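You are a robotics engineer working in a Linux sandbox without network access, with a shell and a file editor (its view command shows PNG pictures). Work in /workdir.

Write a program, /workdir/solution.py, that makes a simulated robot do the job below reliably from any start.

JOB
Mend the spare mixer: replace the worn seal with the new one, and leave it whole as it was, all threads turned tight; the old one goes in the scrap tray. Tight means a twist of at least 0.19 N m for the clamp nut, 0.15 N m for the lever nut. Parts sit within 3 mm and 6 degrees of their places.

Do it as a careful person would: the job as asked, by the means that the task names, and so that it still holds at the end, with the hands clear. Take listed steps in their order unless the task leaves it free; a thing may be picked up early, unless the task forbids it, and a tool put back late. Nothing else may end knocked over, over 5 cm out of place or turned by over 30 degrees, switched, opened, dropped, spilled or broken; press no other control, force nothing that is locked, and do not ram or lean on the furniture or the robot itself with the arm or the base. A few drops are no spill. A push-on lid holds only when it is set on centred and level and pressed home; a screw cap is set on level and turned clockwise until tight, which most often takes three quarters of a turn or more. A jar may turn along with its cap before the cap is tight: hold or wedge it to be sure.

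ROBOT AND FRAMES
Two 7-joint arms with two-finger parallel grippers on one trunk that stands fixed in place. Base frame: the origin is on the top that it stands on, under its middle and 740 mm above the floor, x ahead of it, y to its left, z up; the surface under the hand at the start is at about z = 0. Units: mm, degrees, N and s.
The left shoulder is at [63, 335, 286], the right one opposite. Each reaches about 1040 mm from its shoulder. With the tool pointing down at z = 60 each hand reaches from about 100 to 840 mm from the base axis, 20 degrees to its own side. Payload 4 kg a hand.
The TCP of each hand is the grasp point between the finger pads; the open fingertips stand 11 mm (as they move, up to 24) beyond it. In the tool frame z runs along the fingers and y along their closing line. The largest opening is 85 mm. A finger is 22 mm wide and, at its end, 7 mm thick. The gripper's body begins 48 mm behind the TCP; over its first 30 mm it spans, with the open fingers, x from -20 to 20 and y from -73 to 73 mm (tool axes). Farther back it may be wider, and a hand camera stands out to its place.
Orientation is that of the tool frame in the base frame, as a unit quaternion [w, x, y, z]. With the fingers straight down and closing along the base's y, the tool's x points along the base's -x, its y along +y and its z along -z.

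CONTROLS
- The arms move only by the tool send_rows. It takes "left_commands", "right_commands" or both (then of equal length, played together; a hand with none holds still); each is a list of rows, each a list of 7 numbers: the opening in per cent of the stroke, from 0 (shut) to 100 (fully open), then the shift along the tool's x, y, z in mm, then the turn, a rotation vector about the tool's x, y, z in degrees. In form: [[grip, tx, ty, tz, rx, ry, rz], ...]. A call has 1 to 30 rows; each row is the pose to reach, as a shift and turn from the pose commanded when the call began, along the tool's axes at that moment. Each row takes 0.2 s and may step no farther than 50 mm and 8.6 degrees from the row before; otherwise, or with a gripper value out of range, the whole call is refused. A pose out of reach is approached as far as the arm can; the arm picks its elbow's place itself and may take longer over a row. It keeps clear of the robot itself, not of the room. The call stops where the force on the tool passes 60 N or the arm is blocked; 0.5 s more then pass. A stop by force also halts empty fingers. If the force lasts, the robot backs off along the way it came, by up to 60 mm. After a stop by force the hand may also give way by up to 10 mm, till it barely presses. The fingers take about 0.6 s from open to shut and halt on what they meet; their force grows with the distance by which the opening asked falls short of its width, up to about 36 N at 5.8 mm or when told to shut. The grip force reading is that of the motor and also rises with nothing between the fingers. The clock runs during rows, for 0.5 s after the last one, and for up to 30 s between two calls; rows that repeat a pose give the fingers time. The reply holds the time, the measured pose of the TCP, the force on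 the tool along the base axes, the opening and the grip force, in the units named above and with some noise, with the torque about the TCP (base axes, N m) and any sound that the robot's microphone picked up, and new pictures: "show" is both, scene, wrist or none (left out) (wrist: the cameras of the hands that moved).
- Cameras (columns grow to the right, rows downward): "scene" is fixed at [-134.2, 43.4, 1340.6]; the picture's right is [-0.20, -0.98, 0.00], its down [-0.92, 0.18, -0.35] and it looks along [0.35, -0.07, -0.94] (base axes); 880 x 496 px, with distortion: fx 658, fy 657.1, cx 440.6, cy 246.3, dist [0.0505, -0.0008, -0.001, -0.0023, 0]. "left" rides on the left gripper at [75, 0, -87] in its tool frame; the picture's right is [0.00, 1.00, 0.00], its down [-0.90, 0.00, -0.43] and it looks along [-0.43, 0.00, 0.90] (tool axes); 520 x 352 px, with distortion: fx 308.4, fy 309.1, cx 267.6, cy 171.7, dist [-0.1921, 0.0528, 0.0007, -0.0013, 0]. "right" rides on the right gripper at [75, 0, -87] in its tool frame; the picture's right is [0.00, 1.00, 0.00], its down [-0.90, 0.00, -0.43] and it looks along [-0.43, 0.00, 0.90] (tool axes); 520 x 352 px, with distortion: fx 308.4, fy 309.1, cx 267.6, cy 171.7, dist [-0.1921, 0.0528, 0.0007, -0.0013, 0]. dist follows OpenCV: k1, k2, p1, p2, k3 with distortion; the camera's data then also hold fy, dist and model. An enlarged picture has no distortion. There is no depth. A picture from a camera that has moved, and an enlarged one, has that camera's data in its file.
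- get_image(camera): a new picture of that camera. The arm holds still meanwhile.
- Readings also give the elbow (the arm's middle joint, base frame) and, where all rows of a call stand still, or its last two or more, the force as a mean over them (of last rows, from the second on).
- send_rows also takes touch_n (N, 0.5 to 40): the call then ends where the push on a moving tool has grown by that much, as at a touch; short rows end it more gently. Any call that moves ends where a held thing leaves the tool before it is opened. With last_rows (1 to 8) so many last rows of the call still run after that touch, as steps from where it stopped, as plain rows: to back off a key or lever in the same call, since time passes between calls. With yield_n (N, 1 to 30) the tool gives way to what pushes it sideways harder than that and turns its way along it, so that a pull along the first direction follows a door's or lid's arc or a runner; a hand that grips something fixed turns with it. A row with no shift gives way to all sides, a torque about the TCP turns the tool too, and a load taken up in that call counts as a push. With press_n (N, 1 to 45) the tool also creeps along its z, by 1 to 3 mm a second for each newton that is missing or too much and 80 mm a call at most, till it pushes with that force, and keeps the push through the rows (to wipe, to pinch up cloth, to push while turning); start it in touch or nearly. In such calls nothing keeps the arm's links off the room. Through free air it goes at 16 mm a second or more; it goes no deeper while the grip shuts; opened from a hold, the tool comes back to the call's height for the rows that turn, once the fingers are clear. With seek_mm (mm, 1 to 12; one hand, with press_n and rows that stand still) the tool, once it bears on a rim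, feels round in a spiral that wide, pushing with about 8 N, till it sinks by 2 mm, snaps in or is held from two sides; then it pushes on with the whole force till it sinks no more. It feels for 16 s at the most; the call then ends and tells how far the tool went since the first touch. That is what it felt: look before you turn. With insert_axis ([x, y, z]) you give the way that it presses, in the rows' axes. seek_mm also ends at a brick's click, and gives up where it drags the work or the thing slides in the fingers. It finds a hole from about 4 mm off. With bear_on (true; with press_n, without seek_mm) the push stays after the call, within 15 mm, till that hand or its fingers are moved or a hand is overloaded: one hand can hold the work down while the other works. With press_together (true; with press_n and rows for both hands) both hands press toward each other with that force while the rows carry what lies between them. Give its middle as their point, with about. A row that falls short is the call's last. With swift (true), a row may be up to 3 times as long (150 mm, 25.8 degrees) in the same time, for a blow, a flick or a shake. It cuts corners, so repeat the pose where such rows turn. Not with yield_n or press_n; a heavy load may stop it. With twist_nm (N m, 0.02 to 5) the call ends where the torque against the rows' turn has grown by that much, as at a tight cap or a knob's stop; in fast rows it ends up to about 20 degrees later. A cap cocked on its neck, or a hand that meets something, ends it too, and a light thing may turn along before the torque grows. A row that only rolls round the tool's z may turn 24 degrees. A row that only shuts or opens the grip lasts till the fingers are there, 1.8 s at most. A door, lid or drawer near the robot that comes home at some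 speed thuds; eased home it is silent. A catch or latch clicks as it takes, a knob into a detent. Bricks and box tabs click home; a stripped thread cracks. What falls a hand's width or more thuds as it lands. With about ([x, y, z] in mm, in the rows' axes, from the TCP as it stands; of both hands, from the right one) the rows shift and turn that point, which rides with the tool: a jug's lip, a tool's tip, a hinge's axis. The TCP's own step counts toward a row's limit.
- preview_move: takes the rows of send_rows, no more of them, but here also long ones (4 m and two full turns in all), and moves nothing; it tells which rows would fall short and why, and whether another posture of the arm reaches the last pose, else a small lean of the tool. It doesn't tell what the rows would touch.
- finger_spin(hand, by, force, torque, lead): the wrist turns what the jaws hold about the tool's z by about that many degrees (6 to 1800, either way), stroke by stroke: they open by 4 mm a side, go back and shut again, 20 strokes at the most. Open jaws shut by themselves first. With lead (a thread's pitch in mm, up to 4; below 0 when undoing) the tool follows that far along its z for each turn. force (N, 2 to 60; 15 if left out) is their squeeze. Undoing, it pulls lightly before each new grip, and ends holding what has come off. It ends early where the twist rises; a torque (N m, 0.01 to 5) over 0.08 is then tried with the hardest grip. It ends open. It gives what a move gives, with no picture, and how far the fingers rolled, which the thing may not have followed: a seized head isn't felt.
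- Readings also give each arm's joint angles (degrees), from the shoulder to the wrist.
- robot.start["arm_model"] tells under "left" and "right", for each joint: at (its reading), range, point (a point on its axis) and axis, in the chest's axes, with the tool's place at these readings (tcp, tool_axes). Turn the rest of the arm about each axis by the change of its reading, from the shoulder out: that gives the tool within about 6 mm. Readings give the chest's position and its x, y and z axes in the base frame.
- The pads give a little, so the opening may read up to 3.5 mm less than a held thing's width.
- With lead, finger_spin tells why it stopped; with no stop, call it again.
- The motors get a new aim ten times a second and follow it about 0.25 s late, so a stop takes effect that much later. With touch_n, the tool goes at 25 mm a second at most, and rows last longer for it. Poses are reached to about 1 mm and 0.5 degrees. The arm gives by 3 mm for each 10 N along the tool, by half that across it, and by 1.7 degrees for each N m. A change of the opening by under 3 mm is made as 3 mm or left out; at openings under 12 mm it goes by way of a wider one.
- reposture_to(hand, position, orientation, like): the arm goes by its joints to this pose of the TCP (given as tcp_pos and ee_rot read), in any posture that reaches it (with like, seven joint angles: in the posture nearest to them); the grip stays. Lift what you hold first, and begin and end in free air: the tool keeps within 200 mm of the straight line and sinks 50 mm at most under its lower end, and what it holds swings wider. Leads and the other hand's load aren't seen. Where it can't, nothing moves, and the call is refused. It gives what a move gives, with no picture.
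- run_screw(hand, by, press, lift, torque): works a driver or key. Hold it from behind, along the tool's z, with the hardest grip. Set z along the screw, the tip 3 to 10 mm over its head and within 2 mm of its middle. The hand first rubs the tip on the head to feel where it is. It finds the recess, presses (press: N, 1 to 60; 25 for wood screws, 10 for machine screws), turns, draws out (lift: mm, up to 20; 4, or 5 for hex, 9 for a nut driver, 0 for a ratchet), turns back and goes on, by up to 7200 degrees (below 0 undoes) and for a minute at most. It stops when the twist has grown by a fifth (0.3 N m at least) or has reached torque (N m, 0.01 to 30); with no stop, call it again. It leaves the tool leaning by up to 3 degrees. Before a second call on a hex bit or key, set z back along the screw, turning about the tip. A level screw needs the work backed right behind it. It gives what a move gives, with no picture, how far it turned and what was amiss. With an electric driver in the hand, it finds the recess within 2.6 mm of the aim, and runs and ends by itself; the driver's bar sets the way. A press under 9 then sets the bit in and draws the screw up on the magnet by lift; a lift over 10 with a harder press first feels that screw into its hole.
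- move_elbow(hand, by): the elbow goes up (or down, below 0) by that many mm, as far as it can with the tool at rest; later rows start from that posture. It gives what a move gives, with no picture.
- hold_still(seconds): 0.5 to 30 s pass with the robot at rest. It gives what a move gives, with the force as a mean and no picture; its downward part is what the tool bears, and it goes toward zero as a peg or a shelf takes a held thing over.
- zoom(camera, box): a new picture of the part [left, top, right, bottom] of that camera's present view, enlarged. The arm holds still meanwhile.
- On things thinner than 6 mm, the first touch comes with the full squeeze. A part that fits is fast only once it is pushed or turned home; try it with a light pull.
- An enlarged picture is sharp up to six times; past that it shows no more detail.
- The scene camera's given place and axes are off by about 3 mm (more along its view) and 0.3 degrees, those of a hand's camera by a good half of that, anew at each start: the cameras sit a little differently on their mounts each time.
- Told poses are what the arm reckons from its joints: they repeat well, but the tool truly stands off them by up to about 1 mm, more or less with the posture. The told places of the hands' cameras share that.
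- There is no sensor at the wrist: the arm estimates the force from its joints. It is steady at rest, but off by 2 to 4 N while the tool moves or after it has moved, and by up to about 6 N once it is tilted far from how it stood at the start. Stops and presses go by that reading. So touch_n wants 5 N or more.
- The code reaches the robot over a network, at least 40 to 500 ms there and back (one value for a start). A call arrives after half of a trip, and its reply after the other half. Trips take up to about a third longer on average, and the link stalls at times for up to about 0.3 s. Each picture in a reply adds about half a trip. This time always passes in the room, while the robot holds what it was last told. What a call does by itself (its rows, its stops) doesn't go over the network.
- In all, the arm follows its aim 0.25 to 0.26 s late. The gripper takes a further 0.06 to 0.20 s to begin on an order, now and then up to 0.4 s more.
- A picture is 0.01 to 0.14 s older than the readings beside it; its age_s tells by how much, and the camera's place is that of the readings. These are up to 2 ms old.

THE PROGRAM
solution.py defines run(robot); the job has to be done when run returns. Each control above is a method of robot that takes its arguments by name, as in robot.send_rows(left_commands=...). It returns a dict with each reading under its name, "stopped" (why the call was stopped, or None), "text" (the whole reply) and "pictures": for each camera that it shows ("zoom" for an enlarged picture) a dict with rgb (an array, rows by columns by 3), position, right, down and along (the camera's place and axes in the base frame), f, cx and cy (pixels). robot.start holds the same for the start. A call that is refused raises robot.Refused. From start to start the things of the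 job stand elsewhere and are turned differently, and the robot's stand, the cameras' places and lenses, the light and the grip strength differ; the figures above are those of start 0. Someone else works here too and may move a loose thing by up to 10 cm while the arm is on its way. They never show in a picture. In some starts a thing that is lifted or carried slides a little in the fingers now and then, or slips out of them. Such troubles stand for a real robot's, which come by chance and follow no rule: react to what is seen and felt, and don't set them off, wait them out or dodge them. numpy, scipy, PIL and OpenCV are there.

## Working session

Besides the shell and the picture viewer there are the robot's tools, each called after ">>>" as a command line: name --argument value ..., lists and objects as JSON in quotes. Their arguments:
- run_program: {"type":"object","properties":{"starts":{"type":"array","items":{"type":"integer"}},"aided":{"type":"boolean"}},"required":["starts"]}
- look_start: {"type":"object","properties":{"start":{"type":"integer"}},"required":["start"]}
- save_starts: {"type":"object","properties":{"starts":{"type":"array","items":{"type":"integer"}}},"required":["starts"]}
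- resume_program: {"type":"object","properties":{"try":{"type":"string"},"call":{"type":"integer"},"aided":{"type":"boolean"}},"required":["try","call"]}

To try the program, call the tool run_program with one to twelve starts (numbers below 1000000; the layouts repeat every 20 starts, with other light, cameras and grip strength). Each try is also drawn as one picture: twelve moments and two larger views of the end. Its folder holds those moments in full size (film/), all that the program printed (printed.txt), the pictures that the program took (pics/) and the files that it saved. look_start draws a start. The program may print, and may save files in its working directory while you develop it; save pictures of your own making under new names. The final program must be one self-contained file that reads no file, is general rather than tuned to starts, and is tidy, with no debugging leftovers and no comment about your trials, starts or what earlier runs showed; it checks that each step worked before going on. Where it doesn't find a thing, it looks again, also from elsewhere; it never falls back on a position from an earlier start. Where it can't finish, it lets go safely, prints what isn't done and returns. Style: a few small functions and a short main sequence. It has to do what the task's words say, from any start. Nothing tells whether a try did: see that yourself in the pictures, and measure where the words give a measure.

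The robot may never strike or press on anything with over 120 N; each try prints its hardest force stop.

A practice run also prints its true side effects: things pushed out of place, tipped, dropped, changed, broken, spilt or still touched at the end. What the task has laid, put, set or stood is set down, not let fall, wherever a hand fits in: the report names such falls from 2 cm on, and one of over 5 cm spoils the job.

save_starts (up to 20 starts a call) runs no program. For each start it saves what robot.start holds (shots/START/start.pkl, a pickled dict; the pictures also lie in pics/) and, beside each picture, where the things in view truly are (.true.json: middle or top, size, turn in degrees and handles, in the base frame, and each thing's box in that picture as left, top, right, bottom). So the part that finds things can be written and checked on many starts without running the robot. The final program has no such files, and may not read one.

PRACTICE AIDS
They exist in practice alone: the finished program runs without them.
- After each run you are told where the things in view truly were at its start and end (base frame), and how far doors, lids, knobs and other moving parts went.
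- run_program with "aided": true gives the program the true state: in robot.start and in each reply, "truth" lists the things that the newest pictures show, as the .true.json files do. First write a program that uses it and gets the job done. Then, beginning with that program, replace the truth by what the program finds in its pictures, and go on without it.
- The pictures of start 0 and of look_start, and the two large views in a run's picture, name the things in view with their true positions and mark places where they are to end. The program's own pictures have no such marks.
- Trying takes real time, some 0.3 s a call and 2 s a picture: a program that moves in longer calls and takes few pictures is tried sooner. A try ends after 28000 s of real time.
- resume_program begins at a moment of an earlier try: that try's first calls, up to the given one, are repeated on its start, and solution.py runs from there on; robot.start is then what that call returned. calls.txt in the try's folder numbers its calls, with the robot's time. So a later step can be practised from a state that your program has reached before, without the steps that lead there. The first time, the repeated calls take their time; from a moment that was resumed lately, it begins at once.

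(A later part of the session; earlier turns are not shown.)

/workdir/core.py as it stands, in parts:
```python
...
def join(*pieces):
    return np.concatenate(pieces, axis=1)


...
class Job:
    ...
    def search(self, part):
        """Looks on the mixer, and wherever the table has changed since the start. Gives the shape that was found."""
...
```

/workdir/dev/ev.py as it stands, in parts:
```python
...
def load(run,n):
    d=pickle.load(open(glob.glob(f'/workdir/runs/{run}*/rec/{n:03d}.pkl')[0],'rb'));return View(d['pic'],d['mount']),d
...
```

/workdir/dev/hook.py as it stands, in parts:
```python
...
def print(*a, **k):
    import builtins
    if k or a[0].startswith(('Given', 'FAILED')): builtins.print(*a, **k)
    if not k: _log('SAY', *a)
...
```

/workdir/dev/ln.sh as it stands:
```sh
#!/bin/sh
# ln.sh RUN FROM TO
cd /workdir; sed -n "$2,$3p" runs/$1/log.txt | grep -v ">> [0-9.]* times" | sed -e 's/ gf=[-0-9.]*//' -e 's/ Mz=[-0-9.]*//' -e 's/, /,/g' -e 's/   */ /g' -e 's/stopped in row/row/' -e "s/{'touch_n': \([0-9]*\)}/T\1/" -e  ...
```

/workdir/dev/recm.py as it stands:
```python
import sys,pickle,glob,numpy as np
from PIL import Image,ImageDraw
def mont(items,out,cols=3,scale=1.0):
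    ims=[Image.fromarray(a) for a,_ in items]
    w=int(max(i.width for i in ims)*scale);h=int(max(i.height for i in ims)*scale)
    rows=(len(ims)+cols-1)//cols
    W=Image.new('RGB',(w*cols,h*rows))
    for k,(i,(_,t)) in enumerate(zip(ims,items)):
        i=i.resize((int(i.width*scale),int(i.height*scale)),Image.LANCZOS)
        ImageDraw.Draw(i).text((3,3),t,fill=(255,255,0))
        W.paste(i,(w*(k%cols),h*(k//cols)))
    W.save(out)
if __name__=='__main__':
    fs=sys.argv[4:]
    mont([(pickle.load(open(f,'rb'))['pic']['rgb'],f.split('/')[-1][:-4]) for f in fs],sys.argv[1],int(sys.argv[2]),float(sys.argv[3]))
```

```bash
cd /workdir && f(){ dev/ln.sh $1 $2 $3 | grep -E "$4" | cut -c1-${W:-150}; }; echo 211; f 027_start211 218 312 "FIND|SAY|^== |STOP|close_on"; echo 214;  f 027_start214 256 410 "CHANGES|FIND [0-9]* (identify|spot) cartridge.* \[0\.[5-9]|SAY|^== (erect|tip|park)|STOP|close_on" | head -50
```

```text
211
[170] close_on l p=[276.8,-118.8,149.4] F=[-0.2,0.3,-0.6] w=43.2 
[171] take_off l p=[277.3,-119.3,169.8] F=[-0.3,-0.2,0.3] w=48.8 STOP INJECTED: the held thing left the tool
SAY clamp nut: it slipped out of the fingers
== back_off clamp nut call=171
== recover clamp nut call=173
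== identify_on_mixer clamp nut call=173
 FIND 177 identify_on_mixer clamp nut [0.72,0.71,0.71] [ 277.4 -119.4 83.8 174.2 -0.1 -0.3] err=[-1.6 0.6 1.8] 1.2 tilt=0.0 1.1s
 FIND 177 identify_on_mixer clamp nut [0.72,0.72,0.72] [ 277.4 -119.4 83.9 -7. -0.2 -0.4] err=[-1.6 0.6 1.9] -0.0 tilt=0.0 17.6s
== take_off clamp nut call=177
 FIND 180 inspect clamp nut [0.71,0.71,0.71] [ 276.1 -117.5 79.8 173.4 0. 0. ] err=[-2.9 2.5 -2.2] 0.4 tilt=0.0 1.1s
[184] unscrew l p=[258.1,-149.2,141.6] F=[0.3,-0.9,0.8] w=0.0 STOP row 9 (left hand): the held thing left the tool; the commanded pose is now the 
SAY clamp nut: the left arm did not get there: row 9 (left hand): the held thing left the tool; the commanded pose is now the measured one
== back_off clamp nut call=184
== take_off clamp nut call=186
 FIND 189 inspect clamp nut [0.74,0.74,0.42] [ 276.2 -117.2 79.7 160.5 0. 0. ] err=[-2.8 2.8 -2.3] -0.5 tilt=0.0 0.5s
[195] close_on l p=[277.0,-119.5,144.2] F=[0.0,-0.5,-1.3] w=49.6 
SAY clamp nut: the fingers did not get the clamp nut
== back_off clamp nut call=195
== recover clamp nut call=197
== identify_on_mixer clamp nut call=197
 FIND 201 identify_on_mixer clamp nut [0.73,0.73,0.73] [ 277.2 -119.5 84.3 220.4 -0.4 -0.1] err=[-1.8 0.5 2.3] -0.6 tilt=0.0 1.9s
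 FIND 201 identify_on_mixer clamp nut [0.72,0.72,0.72] [ 277.2 -119.5 84.3 -18.5 -0.2 0. ] err=[-1.8 0.5 2.3] 0.5 tilt=0.0 15.9s
== take_off clamp nut call=201
 FIND 204 inspect clamp nut [0.72,0.72,0.44] [ 276.2 -117.2 79.8 161.3 0. 0. ] err=[-2.8 2.8 -2.2] 0.3 tilt=0.0 0.8s
[210] close_on l p=[276.6,-121.2,144.9] F=[-0.3,-4.2,-2.4] w=45.2 
== park clamp nut call=211
 FIND 214 measure_hold clamp nut [0.82,0.81,0.81] [ 1.3 -2.1 -55.6 -68.5 -0.2 12.1] err=[-2.6 8.8 0.6] -0.5 tilt=12.0 1.6s
[216] set_down l T7 p=[351.3,-16.5,53.2] F=[1.0,0.2,-0.3] w=44.8 STOP row 20 touch
[217] set_down l T7 p=[351.2,-16.5,53.3] F=[1.1,-0.5,-1.4] w=44.8 STOP row 2 touch
== move thrust ring park call=218
== take_off thrust ring call=218
 FIND 222 inspect thrust ring [0.19,0.19,0.18] [ 280.2 -118.6 121.2 179.3 0. 0. ] err=[-1.8 -8.6 -9.8] 0.0 tilt=13.0 1.9s
 FIND 224 inspect thrust ring [0.1,0.09,0.08] [ 279.5 -116.4 137. 179.3 0. 0. ] err=[-2.5 -6.4 6. ] 0.0 tilt=13.0 1.7s
 FIND 226 inspect thrust ring [0.19,0.19,0.14] [ 277. -120.9 121.6 179.3 0. 0. ] err=[ -5. -10.9 -9.4] 0.0 tilt=13.0 1.5s
SAY thrust ring: the thrust ring is not seen on the mixer
== back_off thrust ring call=226
== recover thrust ring call=227
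== identify_on_mixer thrust ring call=227
SAY thrust ring: the left arm did not get there: it fell short
== back_off thrust ring call=228
== recover thrust ring call=229
== identify_on_mixer thrust ring call=229
214
 CHANGES [(400,100),(305,190),(470,-75),(205,-35)] true [388.0,131.0,18.0] tilt 90
 FIND 201 identify cartridge/1 [0.66,0.66,0.64] [389.9 112.3 3.8 92. -2. 1.2] err=[ 1.9 -18.7 27.3] 180.0 tilt=90.0 22.0s
== erect cartridge cartridge call=201
 FIND 203 spot cartridge/1 [0.52,0.52,0.52] [390.9 112.9 3.8 93.2 0. 0. ] err=[ 2.9 -18.1 27.3] -178.8 tilt=90.0 5.3s
 FIND 204 spot cartridge/1 [0.51,0.51,0.29] [390.4 113.6 3.8 91.7 0. 0. ] err=[ 2.4 -17.4 27.3] 179.7 tilt=90.0 0.9s
[210] reach_down l T7 p=[390.8,112.5,47.0] F=[0.3,-1.1,3.5] w=48.7 STOP row 7 touch
[211] reach_down l T7 p=[390.6,112.5,46.8] F=[0.9,-0.5,2.4] w=48.7 STOP row 3 touch
SAY cartridge: the fingers do not get down round the cartridge
 CHANGES [(395,95),(305,190),(470,-75)] true [388.0,131.0,18.0] tilt 90
 FIND 224 identify cartridge/1 [0.66,0.65,0.65] [390.5 113.6 4.2 92. 0.5 -1.3] err=[ 2.5 -17.4 27.7] 180.0 tilt=90.0 33.3s
== erect cartridge cartridge call=224
 FIND 226 spot cartridge/1 [0.52,0.52,0.52] [391.3 112.8 4.2 92.1 0. 0. ] err=[ 3.3 -18.2 27.7] -179.9 tilt=90.0 9.8s
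 FIND 227 spot cartridge/1 [0.5,0.5,0.3] [390.8 113.4 4.2 91.8 0. 0. ] err=[ 2.8 -17.6 27.7] 179.8 tilt=90.0 3.4s
[233] reach_down l T7 p=[390.2,113.1,47.1] F=[0.3,-1.7,2.7] w=49.2 STOP row 7 touch
[234] reach_down l T7 p=[390.6,113.4,46.9] F=[0.9,-1.0,2.0] w=49.2 STOP row 3 touch
SAY cartridge: the fingers do not get down round the cartridge
 CHANGES [(395,95),(305,190),(470,-75)] true [388.0,131.0,18.0] tilt 90
 FIND 247 identify cartridge/1 [0.66,0.65,0.65] [391. 113.9 4.1 91.9 0.9 -2.6] err=[ 3. -17.1 27.6] 179.9 tilt=90.0 20.5s
== erect cartridge cartridge call=247
 FIND 249 spot cartridge/1 [0.51,0.51,0.5] [391.6 112.9 4.1 92.7 0. 0. ] err=[ 3.6 -18.1 27.6] -179.3 tilt=90.0 5.9s
[256] reach_down l T7 p=[390.7,113.1,46.1] F=[0.9,-1.5,0.5] w=49.2 STOP row 7 touch
[258] close_on l p=[389.7,112.9,35.2] F=[1.1,-1.7,0.2] w=37.2 
== park cartridge call=258
[262] set_down l T7 p=[540.5,350.9,35.2] F=[-0.1,-0.9,2.3] w=37.2 STOP row 20 touch
[263] set_down l T7 p=[540.5,350.8,35.2] F=[0.4,-1.2,1.5] w=37.2 STOP row 3 touch
== tip cartridge call=264
[266] close_on l p=[530.2,355.0,25.7] F=[-0.5,0.2,5.5] w=37.2 
 FIND 275 identify cartridge [0.65,0.64,0.64] [543.7 347. 4.4 -9.5 0.2 0.2] err=[ 0.7 -0. 3.9] 1.5 tilt=0.0 3.4s
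 FIND 277 spot cartridge [0.56,0.56,0.55] [545.2 347. 4.4 -6.9 0. 0. ] err=[2.2 0. 3.9] 4.1 tilt=0.0 6.7s
 FIND 278 spot cartridge [0.54,0.54,0.54] [544.9 347. 4.4 -12.6 0. 0. ] err=[ 1.9 -0. 3.9] -1.6 tilt=0.0 2.1s
[284] reach_down l T7 p=[544.5,346.9,46.7] F=[1.1,-1.1,3.9] w=49.7 STOP row 15 touch
SAY cartridge: the fingers do not get down round the cartridge
 FIND 288 spot cartridge [0.56,0.56,0.56] [545. 347.1 4.4 -7.4 0. 0. ] err=[2. 0.1 3.9] 3.6 tilt=0.0 6.2s
 FIND 289 spot cartridge [0.57,0.57,0.57] [544.8 347.1 4.4 -11.5 0. 0. ] err=[1.8 0.1 3.9] -0.5 tilt=0.0 1.9s
[295] reach_down l T7 p=[543.4,347.0,46.9] F=[0.6,-1.5,3.3] w=49.2 STOP row 15 touch
[296] reach_down l T7 p=[543.5,347.0,46.9] F=[0.5,-1.2,2.7] w=49.7 STOP row 1 touch
SAY cartridge: the fingers do not get down round the cartridge
 FIND 299 spot cartridge [0.55,0.55,0.54] [545.2 347.3 4.4 -13.7 0. 0. ] err=[2.2 0.3 3.9] -2.7 tilt=0.0 3.7s
 FIND 300 spot cartridge [0.55,0.54,0.54] [545. 347.1 4.4 -15.2 0. 0. ] err=[2. 0.1 3.9] -4.2 tilt=0.0 1.2s
[306] reach_down l T7 p=[544.5,347.0,47.0] F=[-0.3,-1.0,2.4] w=49.2 STOP row 15 touch
[307] reach_down l T7 p=[544.7,347.1,46.6] F=[0.4,-0.5,3.1] w=49.2 STOP row 1 touch
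SAY cartridge: the fingers do not get down round the cartridge
SAY LOST the cartridge could not be handled
```

```bash
cd /workdir && python3 - <<'E'
import glob,re,collections
S=collections.defaultdict(list)
for f in sorted(glob.glob('runs/02[4567]*/log.txt')):
    part=None;pend=False
    for l in open(f):
        if l.startswith('== move'): part=' '.join(l.split(' t=')[0].split()[2:-1])
        if 'slipped out' in l: pend=True; mix=None
        if pend:
            m=re.search(r'CHANGES.*true \[(.*)\] tilt (\d+)',l)
            if m: S[part].append(f"z{float(m[1].split(',')[2]):.0f}/t{m[2]}"); pend=False
            m=re.search(r'identify_on_mixer.*tilt=(\d+)',l)
            if m: mix=m[1]
            if l.startswith(('== take_off','== pick')): S[part].append(f'mixer/t{mix}'); pend=False
for k,v in S.items(): print(k,v)
E
J=1 W=170 dev/ln.sh 027_start211 236 246; grep -n "lever.*tilt" runs/027_start218/log.txt | sed -n 4,14p | sed 's/  */ /g' | cut -c1-150
```

```text
lever nut ['z8/t0', 'z12/t0', 'mixer/t0', 'mixer/t25', 'z8/t0', 'mixer/t0']
lever ['z165/t6', 'z15/t0', 'z17/t90', 'z15/t0', 'z10/t174', 'z15/t0']
clamp nut ['z22/t91', 'z22/t91', 'mixer/t0', 'z22/t91', 'mixer/t0', 'z22/t91', 'mixer/t0', 'z22/t91']
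cover ['z160/t29', 'z28/t90', 'z27/t90', 'mixer/t0', 'mixer/t0', 'mixer/t29', 'mixer/t28', 'mixer/t0', 'z28/t90', 'mixer/t0']
thrust ring ['z4/t180', 'mixer/t0', 'mixer/t0']
cartridge ['z135/t0', 'z22/t90', 'z18/t90', 'z18/t90', 'mixer/t0', 'z17/t90', 'z18/t90', 'z18/t90', 'z17/t90', 'z18/t90']
worn seal ['z4/t0', 'mixer/t0', 'mixer/t0', 'z4/t0', 'z73/t0', 'mixer/tNone']
new seal ['z12/t155', 'z17/t90']
 FIND 177 identify_on_mixer clamp nut [0.72,0.72,0.72] [ 277.4 -119.4 83.9 -7. -0.2 -0.4] err=[-1.6 0.6 1.9] -0.0 tilt=0.0 17.6s
== take_off clamp nut call=177
[178] travel l p=[277.1,-119.4,210.4] F=[-0.5,0.0,0.8] w=85.2 j=[27,56,-83,82,-123,-88,133] 
[179] inspect l p=[277.0,-119.1,216.6] F=[-0.5,-0.6,0.1] w=85.2 j=[27,56,-83,82,-124,-89,135] 
 FIND 180 inspect clamp nut [0.71,0.71,0.71] [ 276.1 -117.5 79.8 173.4 0. 0. ] err=[-2.9 2.5 -2.2] 0.4 tilt=0.0 1.1s
[181] reach_down l p=[276.0,-118.1,215.6] F=[0.2,-0.5,0.9] w=58.4 j=[32,78,-116,82,-98,-117,175] 
[182] reach_down l p=[277.0,-119.4,172.5] F=[-0.4,-0.4,1.6] w=58.4 j=[30,79,-109,86,-99,-110,175] 
[183] reach_down l T7 p=[277.8,-119.3,137.0] F=[0.3,-1.6,1.5] w=58.4 j=[28,80,-104,88,-99,-104,175] 
[184] unscrew l p=[258.1,-149.2,141.6] F=[0.3,-0.9,0.8] w=0.0 j=[38,44,-48,88,-144,-59,20] STOP row 9 (left hand): the held thing left the tool; the commanded pose is now
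SAY clamp nut: the left arm did not get there: row 9 (left hand): the held thing left the tool; the commanded pose is now the measured one
== back_off clamp nut call=184
35: FIND 27 inspect lever [0.6, 0.6, 0.51] [279.9 -71.9 149.9 179.4 0. 0. ] err=[ 0.4 -1.9 2.9] -0.6 tilt=0.0 0.6s
41: FIND 30 inspect lever nut [0.88, 0.88, 0.88] [279.6 -71. 167. 179.4 0. 0. ] err=[ 0.6 -1. 0.5] 0.0 tilt=0.0 0.2s
71: FIND 58 measure_hold lever nut [0.84, 0.83, 0.82] [ 1.2 -0.2 -26.2 1.1 -0.2 2.7] err=[ 0.5 -0.4 -0.2] 0.0 tilt=1.0 0.3s
82: FIND 66 inspect lever [0.65, 0.65, 0.64] [277.4 -69.2 144.5 185.2 0. 0. ] err=[-1.1 2. -1.5] 2.2 tilt=3.0 0.5s
102: FIND 78 identify_on_mixer lever [0.28, 0.28, 0.25] [281.7 -71.3 145. 189.3 -1.4 -2.9] err=[ -9.5 -273. 150. ] 171.3 tilt=174.0 0.9s
103: FIND 78 identify_on_mixer lever [0.39, 0.39, 0.38] [283.6 -70.5 147.6 174.3 28.5 -16.2] err=[ -7.5 -272.2 152.6] 156.3 tilt=174.0 8.1s
113: FIND 86 identify lever [0.59, 0.59, 0.58] [ 355.2 220.9 4.9 -159.2 -2.1 2.8] err=[64. 19.2 9.9] -177.2 tilt=174.0 7.1s
116: FIND 88 spot lever [0.51, 0.5, 0.42] [ 356.9 222.3 4.9 -159.8 0. 0. ] err=[65.8 20.7 9.9] -177.8 tilt=174.0 1.9s
118: FIND 89 spot lever [0.61, 0.61, 0.51] [ 355. 221.7 4.9 -155.7 0. 0. ] err=[63.9 20. 9.9] -173.7 tilt=174.0 0.6s
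122: FIND 92 pick lever [0.62, 0.61, 0.61] [ 355.2 220.9 4.9 -164.7 0. 0. ] err=[64.1 19.2 9.9] 177.3 tilt=174.0 1.4s
130: FIND 99 measure_hold lever [0.53, 0.53, 0.52] [ -7.8 -1.4 -32.2 171. 0.1 -13.4] err=[ 55.8 -19.2 3.5] 178.2 tilt=175.0 0.5s
```

```bash
cd /workdir && J=1 W=170 dev/ln.sh 027_start210 370 382;  J=1 W=200 dev/ln.sh 027_start218 660 670; cd dev; python3 -c "
from ev import *
import re
def first(run,pat,k=0):
    L=[l for l in open(f'/workdir/runs/{run}/log.txt') if re.search(pat,l)]
    return int(L[k].split()[1])
L=[]
for run,n in [('027_start210',226),('027_start210',228),('027_start213',86),('027_start215',first('027_start215','FIND.*identify worn')),('027_start216',first('027_start216','FIND.*identify new')),('027_start214',201),('027_start218',86),('027_start218',first('027_start218','FIND.*identify cartridge')),('027_start211',first('027_start211','FIND.*identify cartridge'))]:
    v,d=load(run,n);L.append((cv2.resize(v.rgb,(520,352),interpolation=cv2.INTER_AREA),f'{run[-3:]}/{n}'))
mont(L,'/tmp/m.png',3,0.9)
"
```

```text
 FIND 278 spot new seal [0.44,0.43,0.43] [ 281.2 -166.5 4.9 11.9 0. 0. ] err=[-0.8 5.5 -3.6] -11.1 tilt=155.0 0.8s
 FIND 279 spot new seal [0.32,0.32,0.27] [ 281.3 -166.9 4.9 22.3 0. 0. ] err=[-0.7 5.1 -3.6] -0.7 tilt=155.0 0.4s
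 FIND 280 spot new seal [0.33,0.33,0.28] [ 281.2 -167. 4.9 21.7 0. 0. ] err=[-0.8 5. -3.6] -1.3 tilt=155.0 0.6s
 FIND 281 spot new seal [0.32,0.29,0.28] [ 281.2 -166.9 4.9 21.7 0. 0. ] err=[-0.8 5.1 -3.6] -1.3 tilt=155.0 0.8s
[282] travel l p=[257.5,-134.4,136.2] F=[-0.3,-0.4,1.8] w=84.9 j=[71,35,7,89,-5,55,3] 
 FIND 283 spot new seal [0.53,0.52,0.52] [ 283. -168.3 4.9 22.3 0. 0. ] err=[ 1. 3.7 -3.6] -0.7 tilt=155.0 3.5s
 FIND 284 spot new seal [0.45,0.44,0.39] [ 283.7 -167.5 4.9 20.1 0. 0. ] err=[ 1.7 4.5 -3.6] -2.9 tilt=155.0 1.9s
[285] travel l p=[283.7,-167.0,136.0] F=[-1.1,-1.2,1.8] w=84.9 j=[74,41,15,80,-11,60,-16] 
[286] pick l T7 p=[282.9,-167.7,82.1] F=[-2.8,1.6,4.4] w=85.1 j=[73,45,13,83,-12,52,-15] STOP row 14 touch
[287] pick l T7 p=[282.6,-167.4,81.1] F=[-3.6,1.5,4.6] w=85.1 j=[73,44,13,83,-12,52,-15] STOP row 3 touch
SAY new seal: the hand does not get near the new seal
== back_off new seal call=287
[288] back_off l p=[283.7,-168.2,160.6] F=[-0.3,-0.9,2.6] w=84.9 j=[74,39,14,77,-9,64,-18] 
== back_off cartridge call=464
[465] back_off l p=[280.5,-70.9,239.5] F=[0.7,-0.4,-0.5] w=85.2 j=[83,25,33,90,-14,68,-45] 
== recover cartridge call=465
== identify_on_mixer cartridge call=465
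[466] travel l p=[280.2,-71.2,218.5] F=[2.5,-0.6,-1.1] w=85.2 j=[27,35,-55,90,30,70,33] 
[468] travel l p=[279.5,-71.2,219.3] F=[1.9,-0.5,-0.7] w=85.2 j=[84,26,34,92,-16,65,-44] 
 FIND 469 identify_on_mixer cartridge [0.28,0.28,0.26] [280.5 -72.8 91.1 178.2 1.4 -2.1] err=[ 149.5 -438.8 115.6] 8.2 tilt=90.0 1.4s
 FIND 469 identify_on_mixer cartridge [0.33,0.33,0.33] [279.4 -74.7 94.8 -6.4 -8.1 23.5] err=[ 148.4 -440.7 119.3] 3.6 tilt=90.0 11.1s
[470] overlook l p=[279.7,-71.1,300.3] F=[2.9,-1.7,-0.1] w=85.2 j=[84,22,34,82,-13,78,-47] 
SAY cartridge: it found no way there; nothing moved
== back_off cartridge call=470
```

View /tmp/m.png

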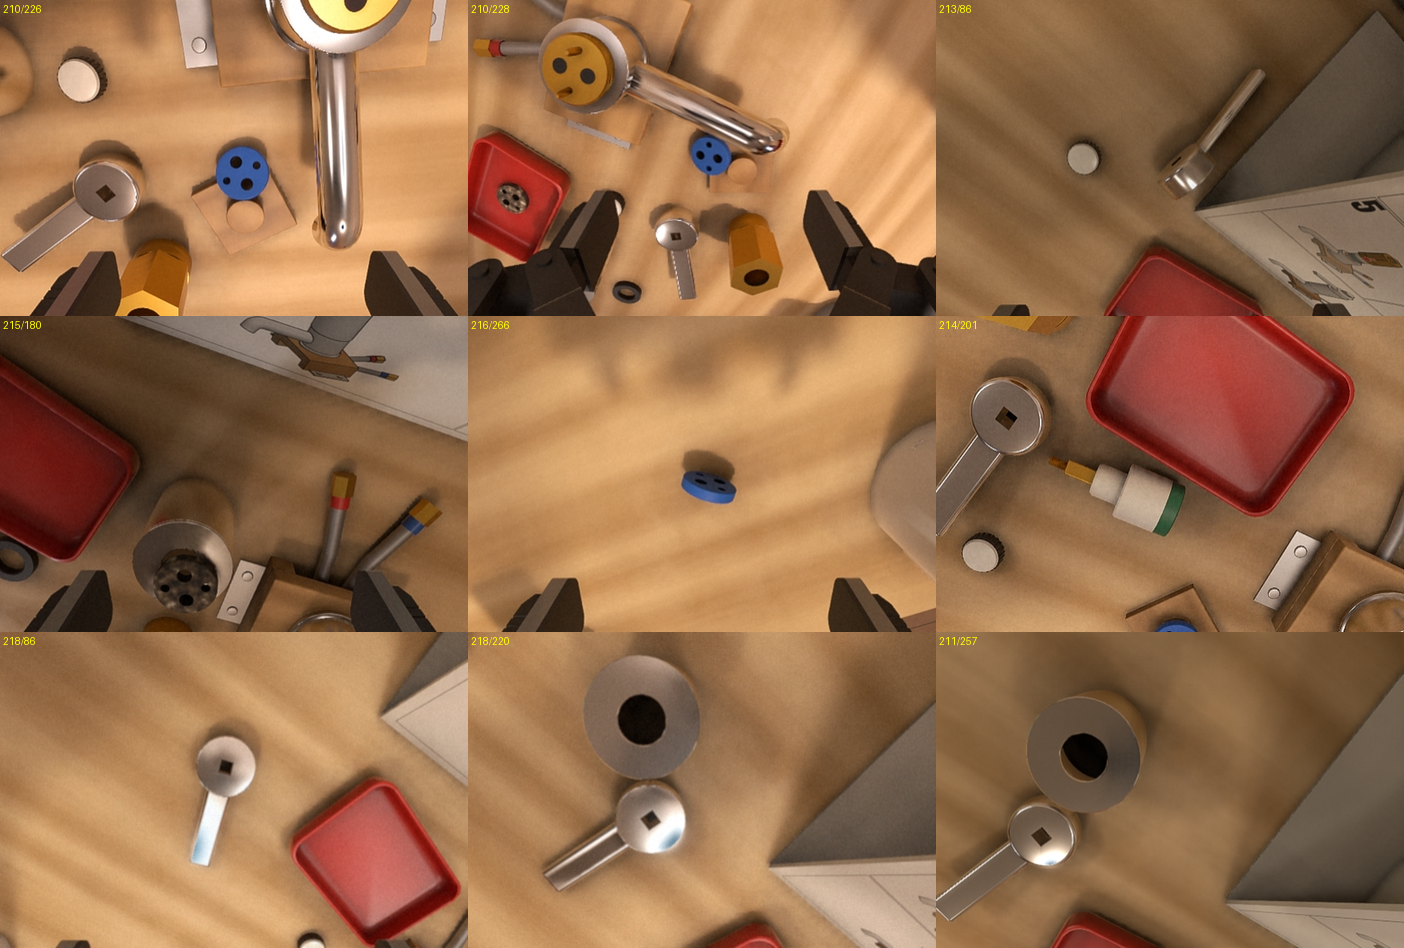

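```bash
cd /workdir && f(){ dev/ln.sh $1 $2 $3 | grep -E "$4" | cut -c1-${W:-140}; }; echo 215; f 027_start215 214 332 "CHANGES|FIND [0-9]* (identify|spot|pick).* \[0\.(4[0-9]|[5-9])|SAY|STOP" | head -20; echo 214; f 027_start214 104 150 "FIND|SAY|STOP|close_on"; echo 218; f 027_start218 232 272 "CHANGES|SAY|STOP|out of|travel r"
```

```text
215
SAY worn seal: it slipped out of the fingers
 FIND 172 identify_on_mixer worn seal [0.54,0.54,0.36] [ 376.4 -121. 84. 181.5 2.5 2.9] err=[ -48.6 -116. 14.5] -18.5 tilt=0.0 0.7s
 FIND 172 identify_on_mixer worn seal [0.51,0.51,0.51] [ 376. -119.8 85. 4.4 14.2 7.4] err=[ -49. -114.8 15.5] -15.6 tilt=0.0 11.5s
 CHANGES [(470,-15),(345,-20),(465,-125),(285,-35),(550,-55)] true [425.0,-5.0,73.0] tilt 0
 CHANGES [(475,15),(550,-70),(400,-65),(290,-55),(315,20)] true [425.0,-5.0,73.0] tilt 0
 CHANGES [(430,40),(310,25),(570,175)] true [425.0,-5.0,73.0] tilt 0
 FIND 216 identify worn seal [0.89,0.89,0.88] [278.2 61.4 20.8 -36.6 0.3 -1.1] err=[-146.8 66.4 -48.7] -56.6 tilt=0.0 18.4s
 CHANGES [(270,5)] true [425.0,-5.0,73.0] tilt 0
 CHANGES [(290,-45),(390,-30),(400,25),(215,-25)] true [425.0,-5.0,73.0] tilt 0
 FIND 248 identify_on_mixer worn seal [0.54,0.54,0.36] [ 376.5 -120.7 84. 182.4 2.9 2.9] err=[ -48.5 -115.7 14.5] -17.6 tilt=0.0 1.9s
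 FIND 248 identify_on_mixer worn seal [0.51,0.51,0.51] [ 376. -119.5 85. 4.3 14.5 7.7] err=[ -49. -114.5 15.5] -15.7 tilt=0.0 21.0s
SAY worn seal: the fingers did not get the worn seal
214
[86] close_on l p=[379.7,-69.6,136.3] F=[-1.5,-3.2,1.9] w=54.7 
 FIND 90 measure_hold cover [0.21,0.2,0.15] [ 5. -1.7 -71.7 -128.4 -0.1 -1.4] err=[-5. 1. 12.5] 0.0 tilt=16.0 0.4s
[92] set_down l T7 p=[230.6,-0.1,89.3] F=[1.1,-1.6,0.8] w=54.5 STOP row 15 touch
[93] set_down l T7 p=[231.1,-0.5,88.3] F=[0.0,-0.6,-0.5] w=54.5 STOP row 3 touch
SAY cover: the cover was not seen in the fingers
 FIND 99 identify_on_mixer cover [0.32] [382. -68. 74.9 179.8 1.4 -2.2] err=[145. -61. 74.9] 0.0 tilt=0.0 0.6s
 FIND 99 identify_on_mixer cover [0.33,0.32,0.32] [381.9 -67.6 75. 0. 1.5 -1.9] err=[144.9 -60.6 75. ] 0.0 tilt=0.0 9.5s
 FIND 107 identify cover [0.78,0.78,0.77] [237.1 -6.3 2.3 -0. 0. 0.6] err=[0.1 0.7 2.3] 0.0 tilt=0.0 0.8s
 FIND 107 identify cover/1 [0.18,0.17,0.17] [240.2 -7.2 4.9 3. -1.5 0.8] err=[ 3.2 -0.2 4.9] -179.0 tilt=0.0 5.7s
 FIND 107 identify cover/2 [0.47,0.47,0.47] [237.5 -6.2 3.7 -0. 0.1 0.5] err=[0.5 0.8 3.7] 0.0 tilt=0.0 1.6s
 FIND 109 spot cover [0.63,0.63,0.63] [238.5 -7.7 2.3 -0. 0. 0. ] err=[ 1.5 -0.7 2.3] 0.0 tilt=0.0 3.6s
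 FIND 110 spot cover [0.67,0.67,0.67] [238.2 -7.2 2.3 -0. 0. 0. ] err=[ 1.2 -0.2 2.3] 0.0 tilt=0.0 1.3s
 FIND 113 pick cover [0.08,0.08,0.05] [234.1 -0.2 2.3 -0. 0. 0. ] err=[ 49.1 -31.2 2.3] 0.0 tilt=0.0 0.7s
SAY cover: the cover is no longer there
218
SAY cartridge: it slipped out of the fingers
 CHANGES [(125,330),(450,215),(365,-80)] true [131.0,366.0,17.0] tilt 90
[189] travel r p=[280.1,-70.6,136.1] F=[0.9,-0.1,2.0] w=85.2 
[196] travel r p=[157.3,247.8,216.7] F=[1.0,-0.6,1.6] w=85.2 
 >> right hand out of reach,approached as far as the arm can: row 22 (row 22: the arm would meet the other arm; short by 27.0 mm and 0.0 deg
SAY cartridge: the right arm did not get there: it fell short
```

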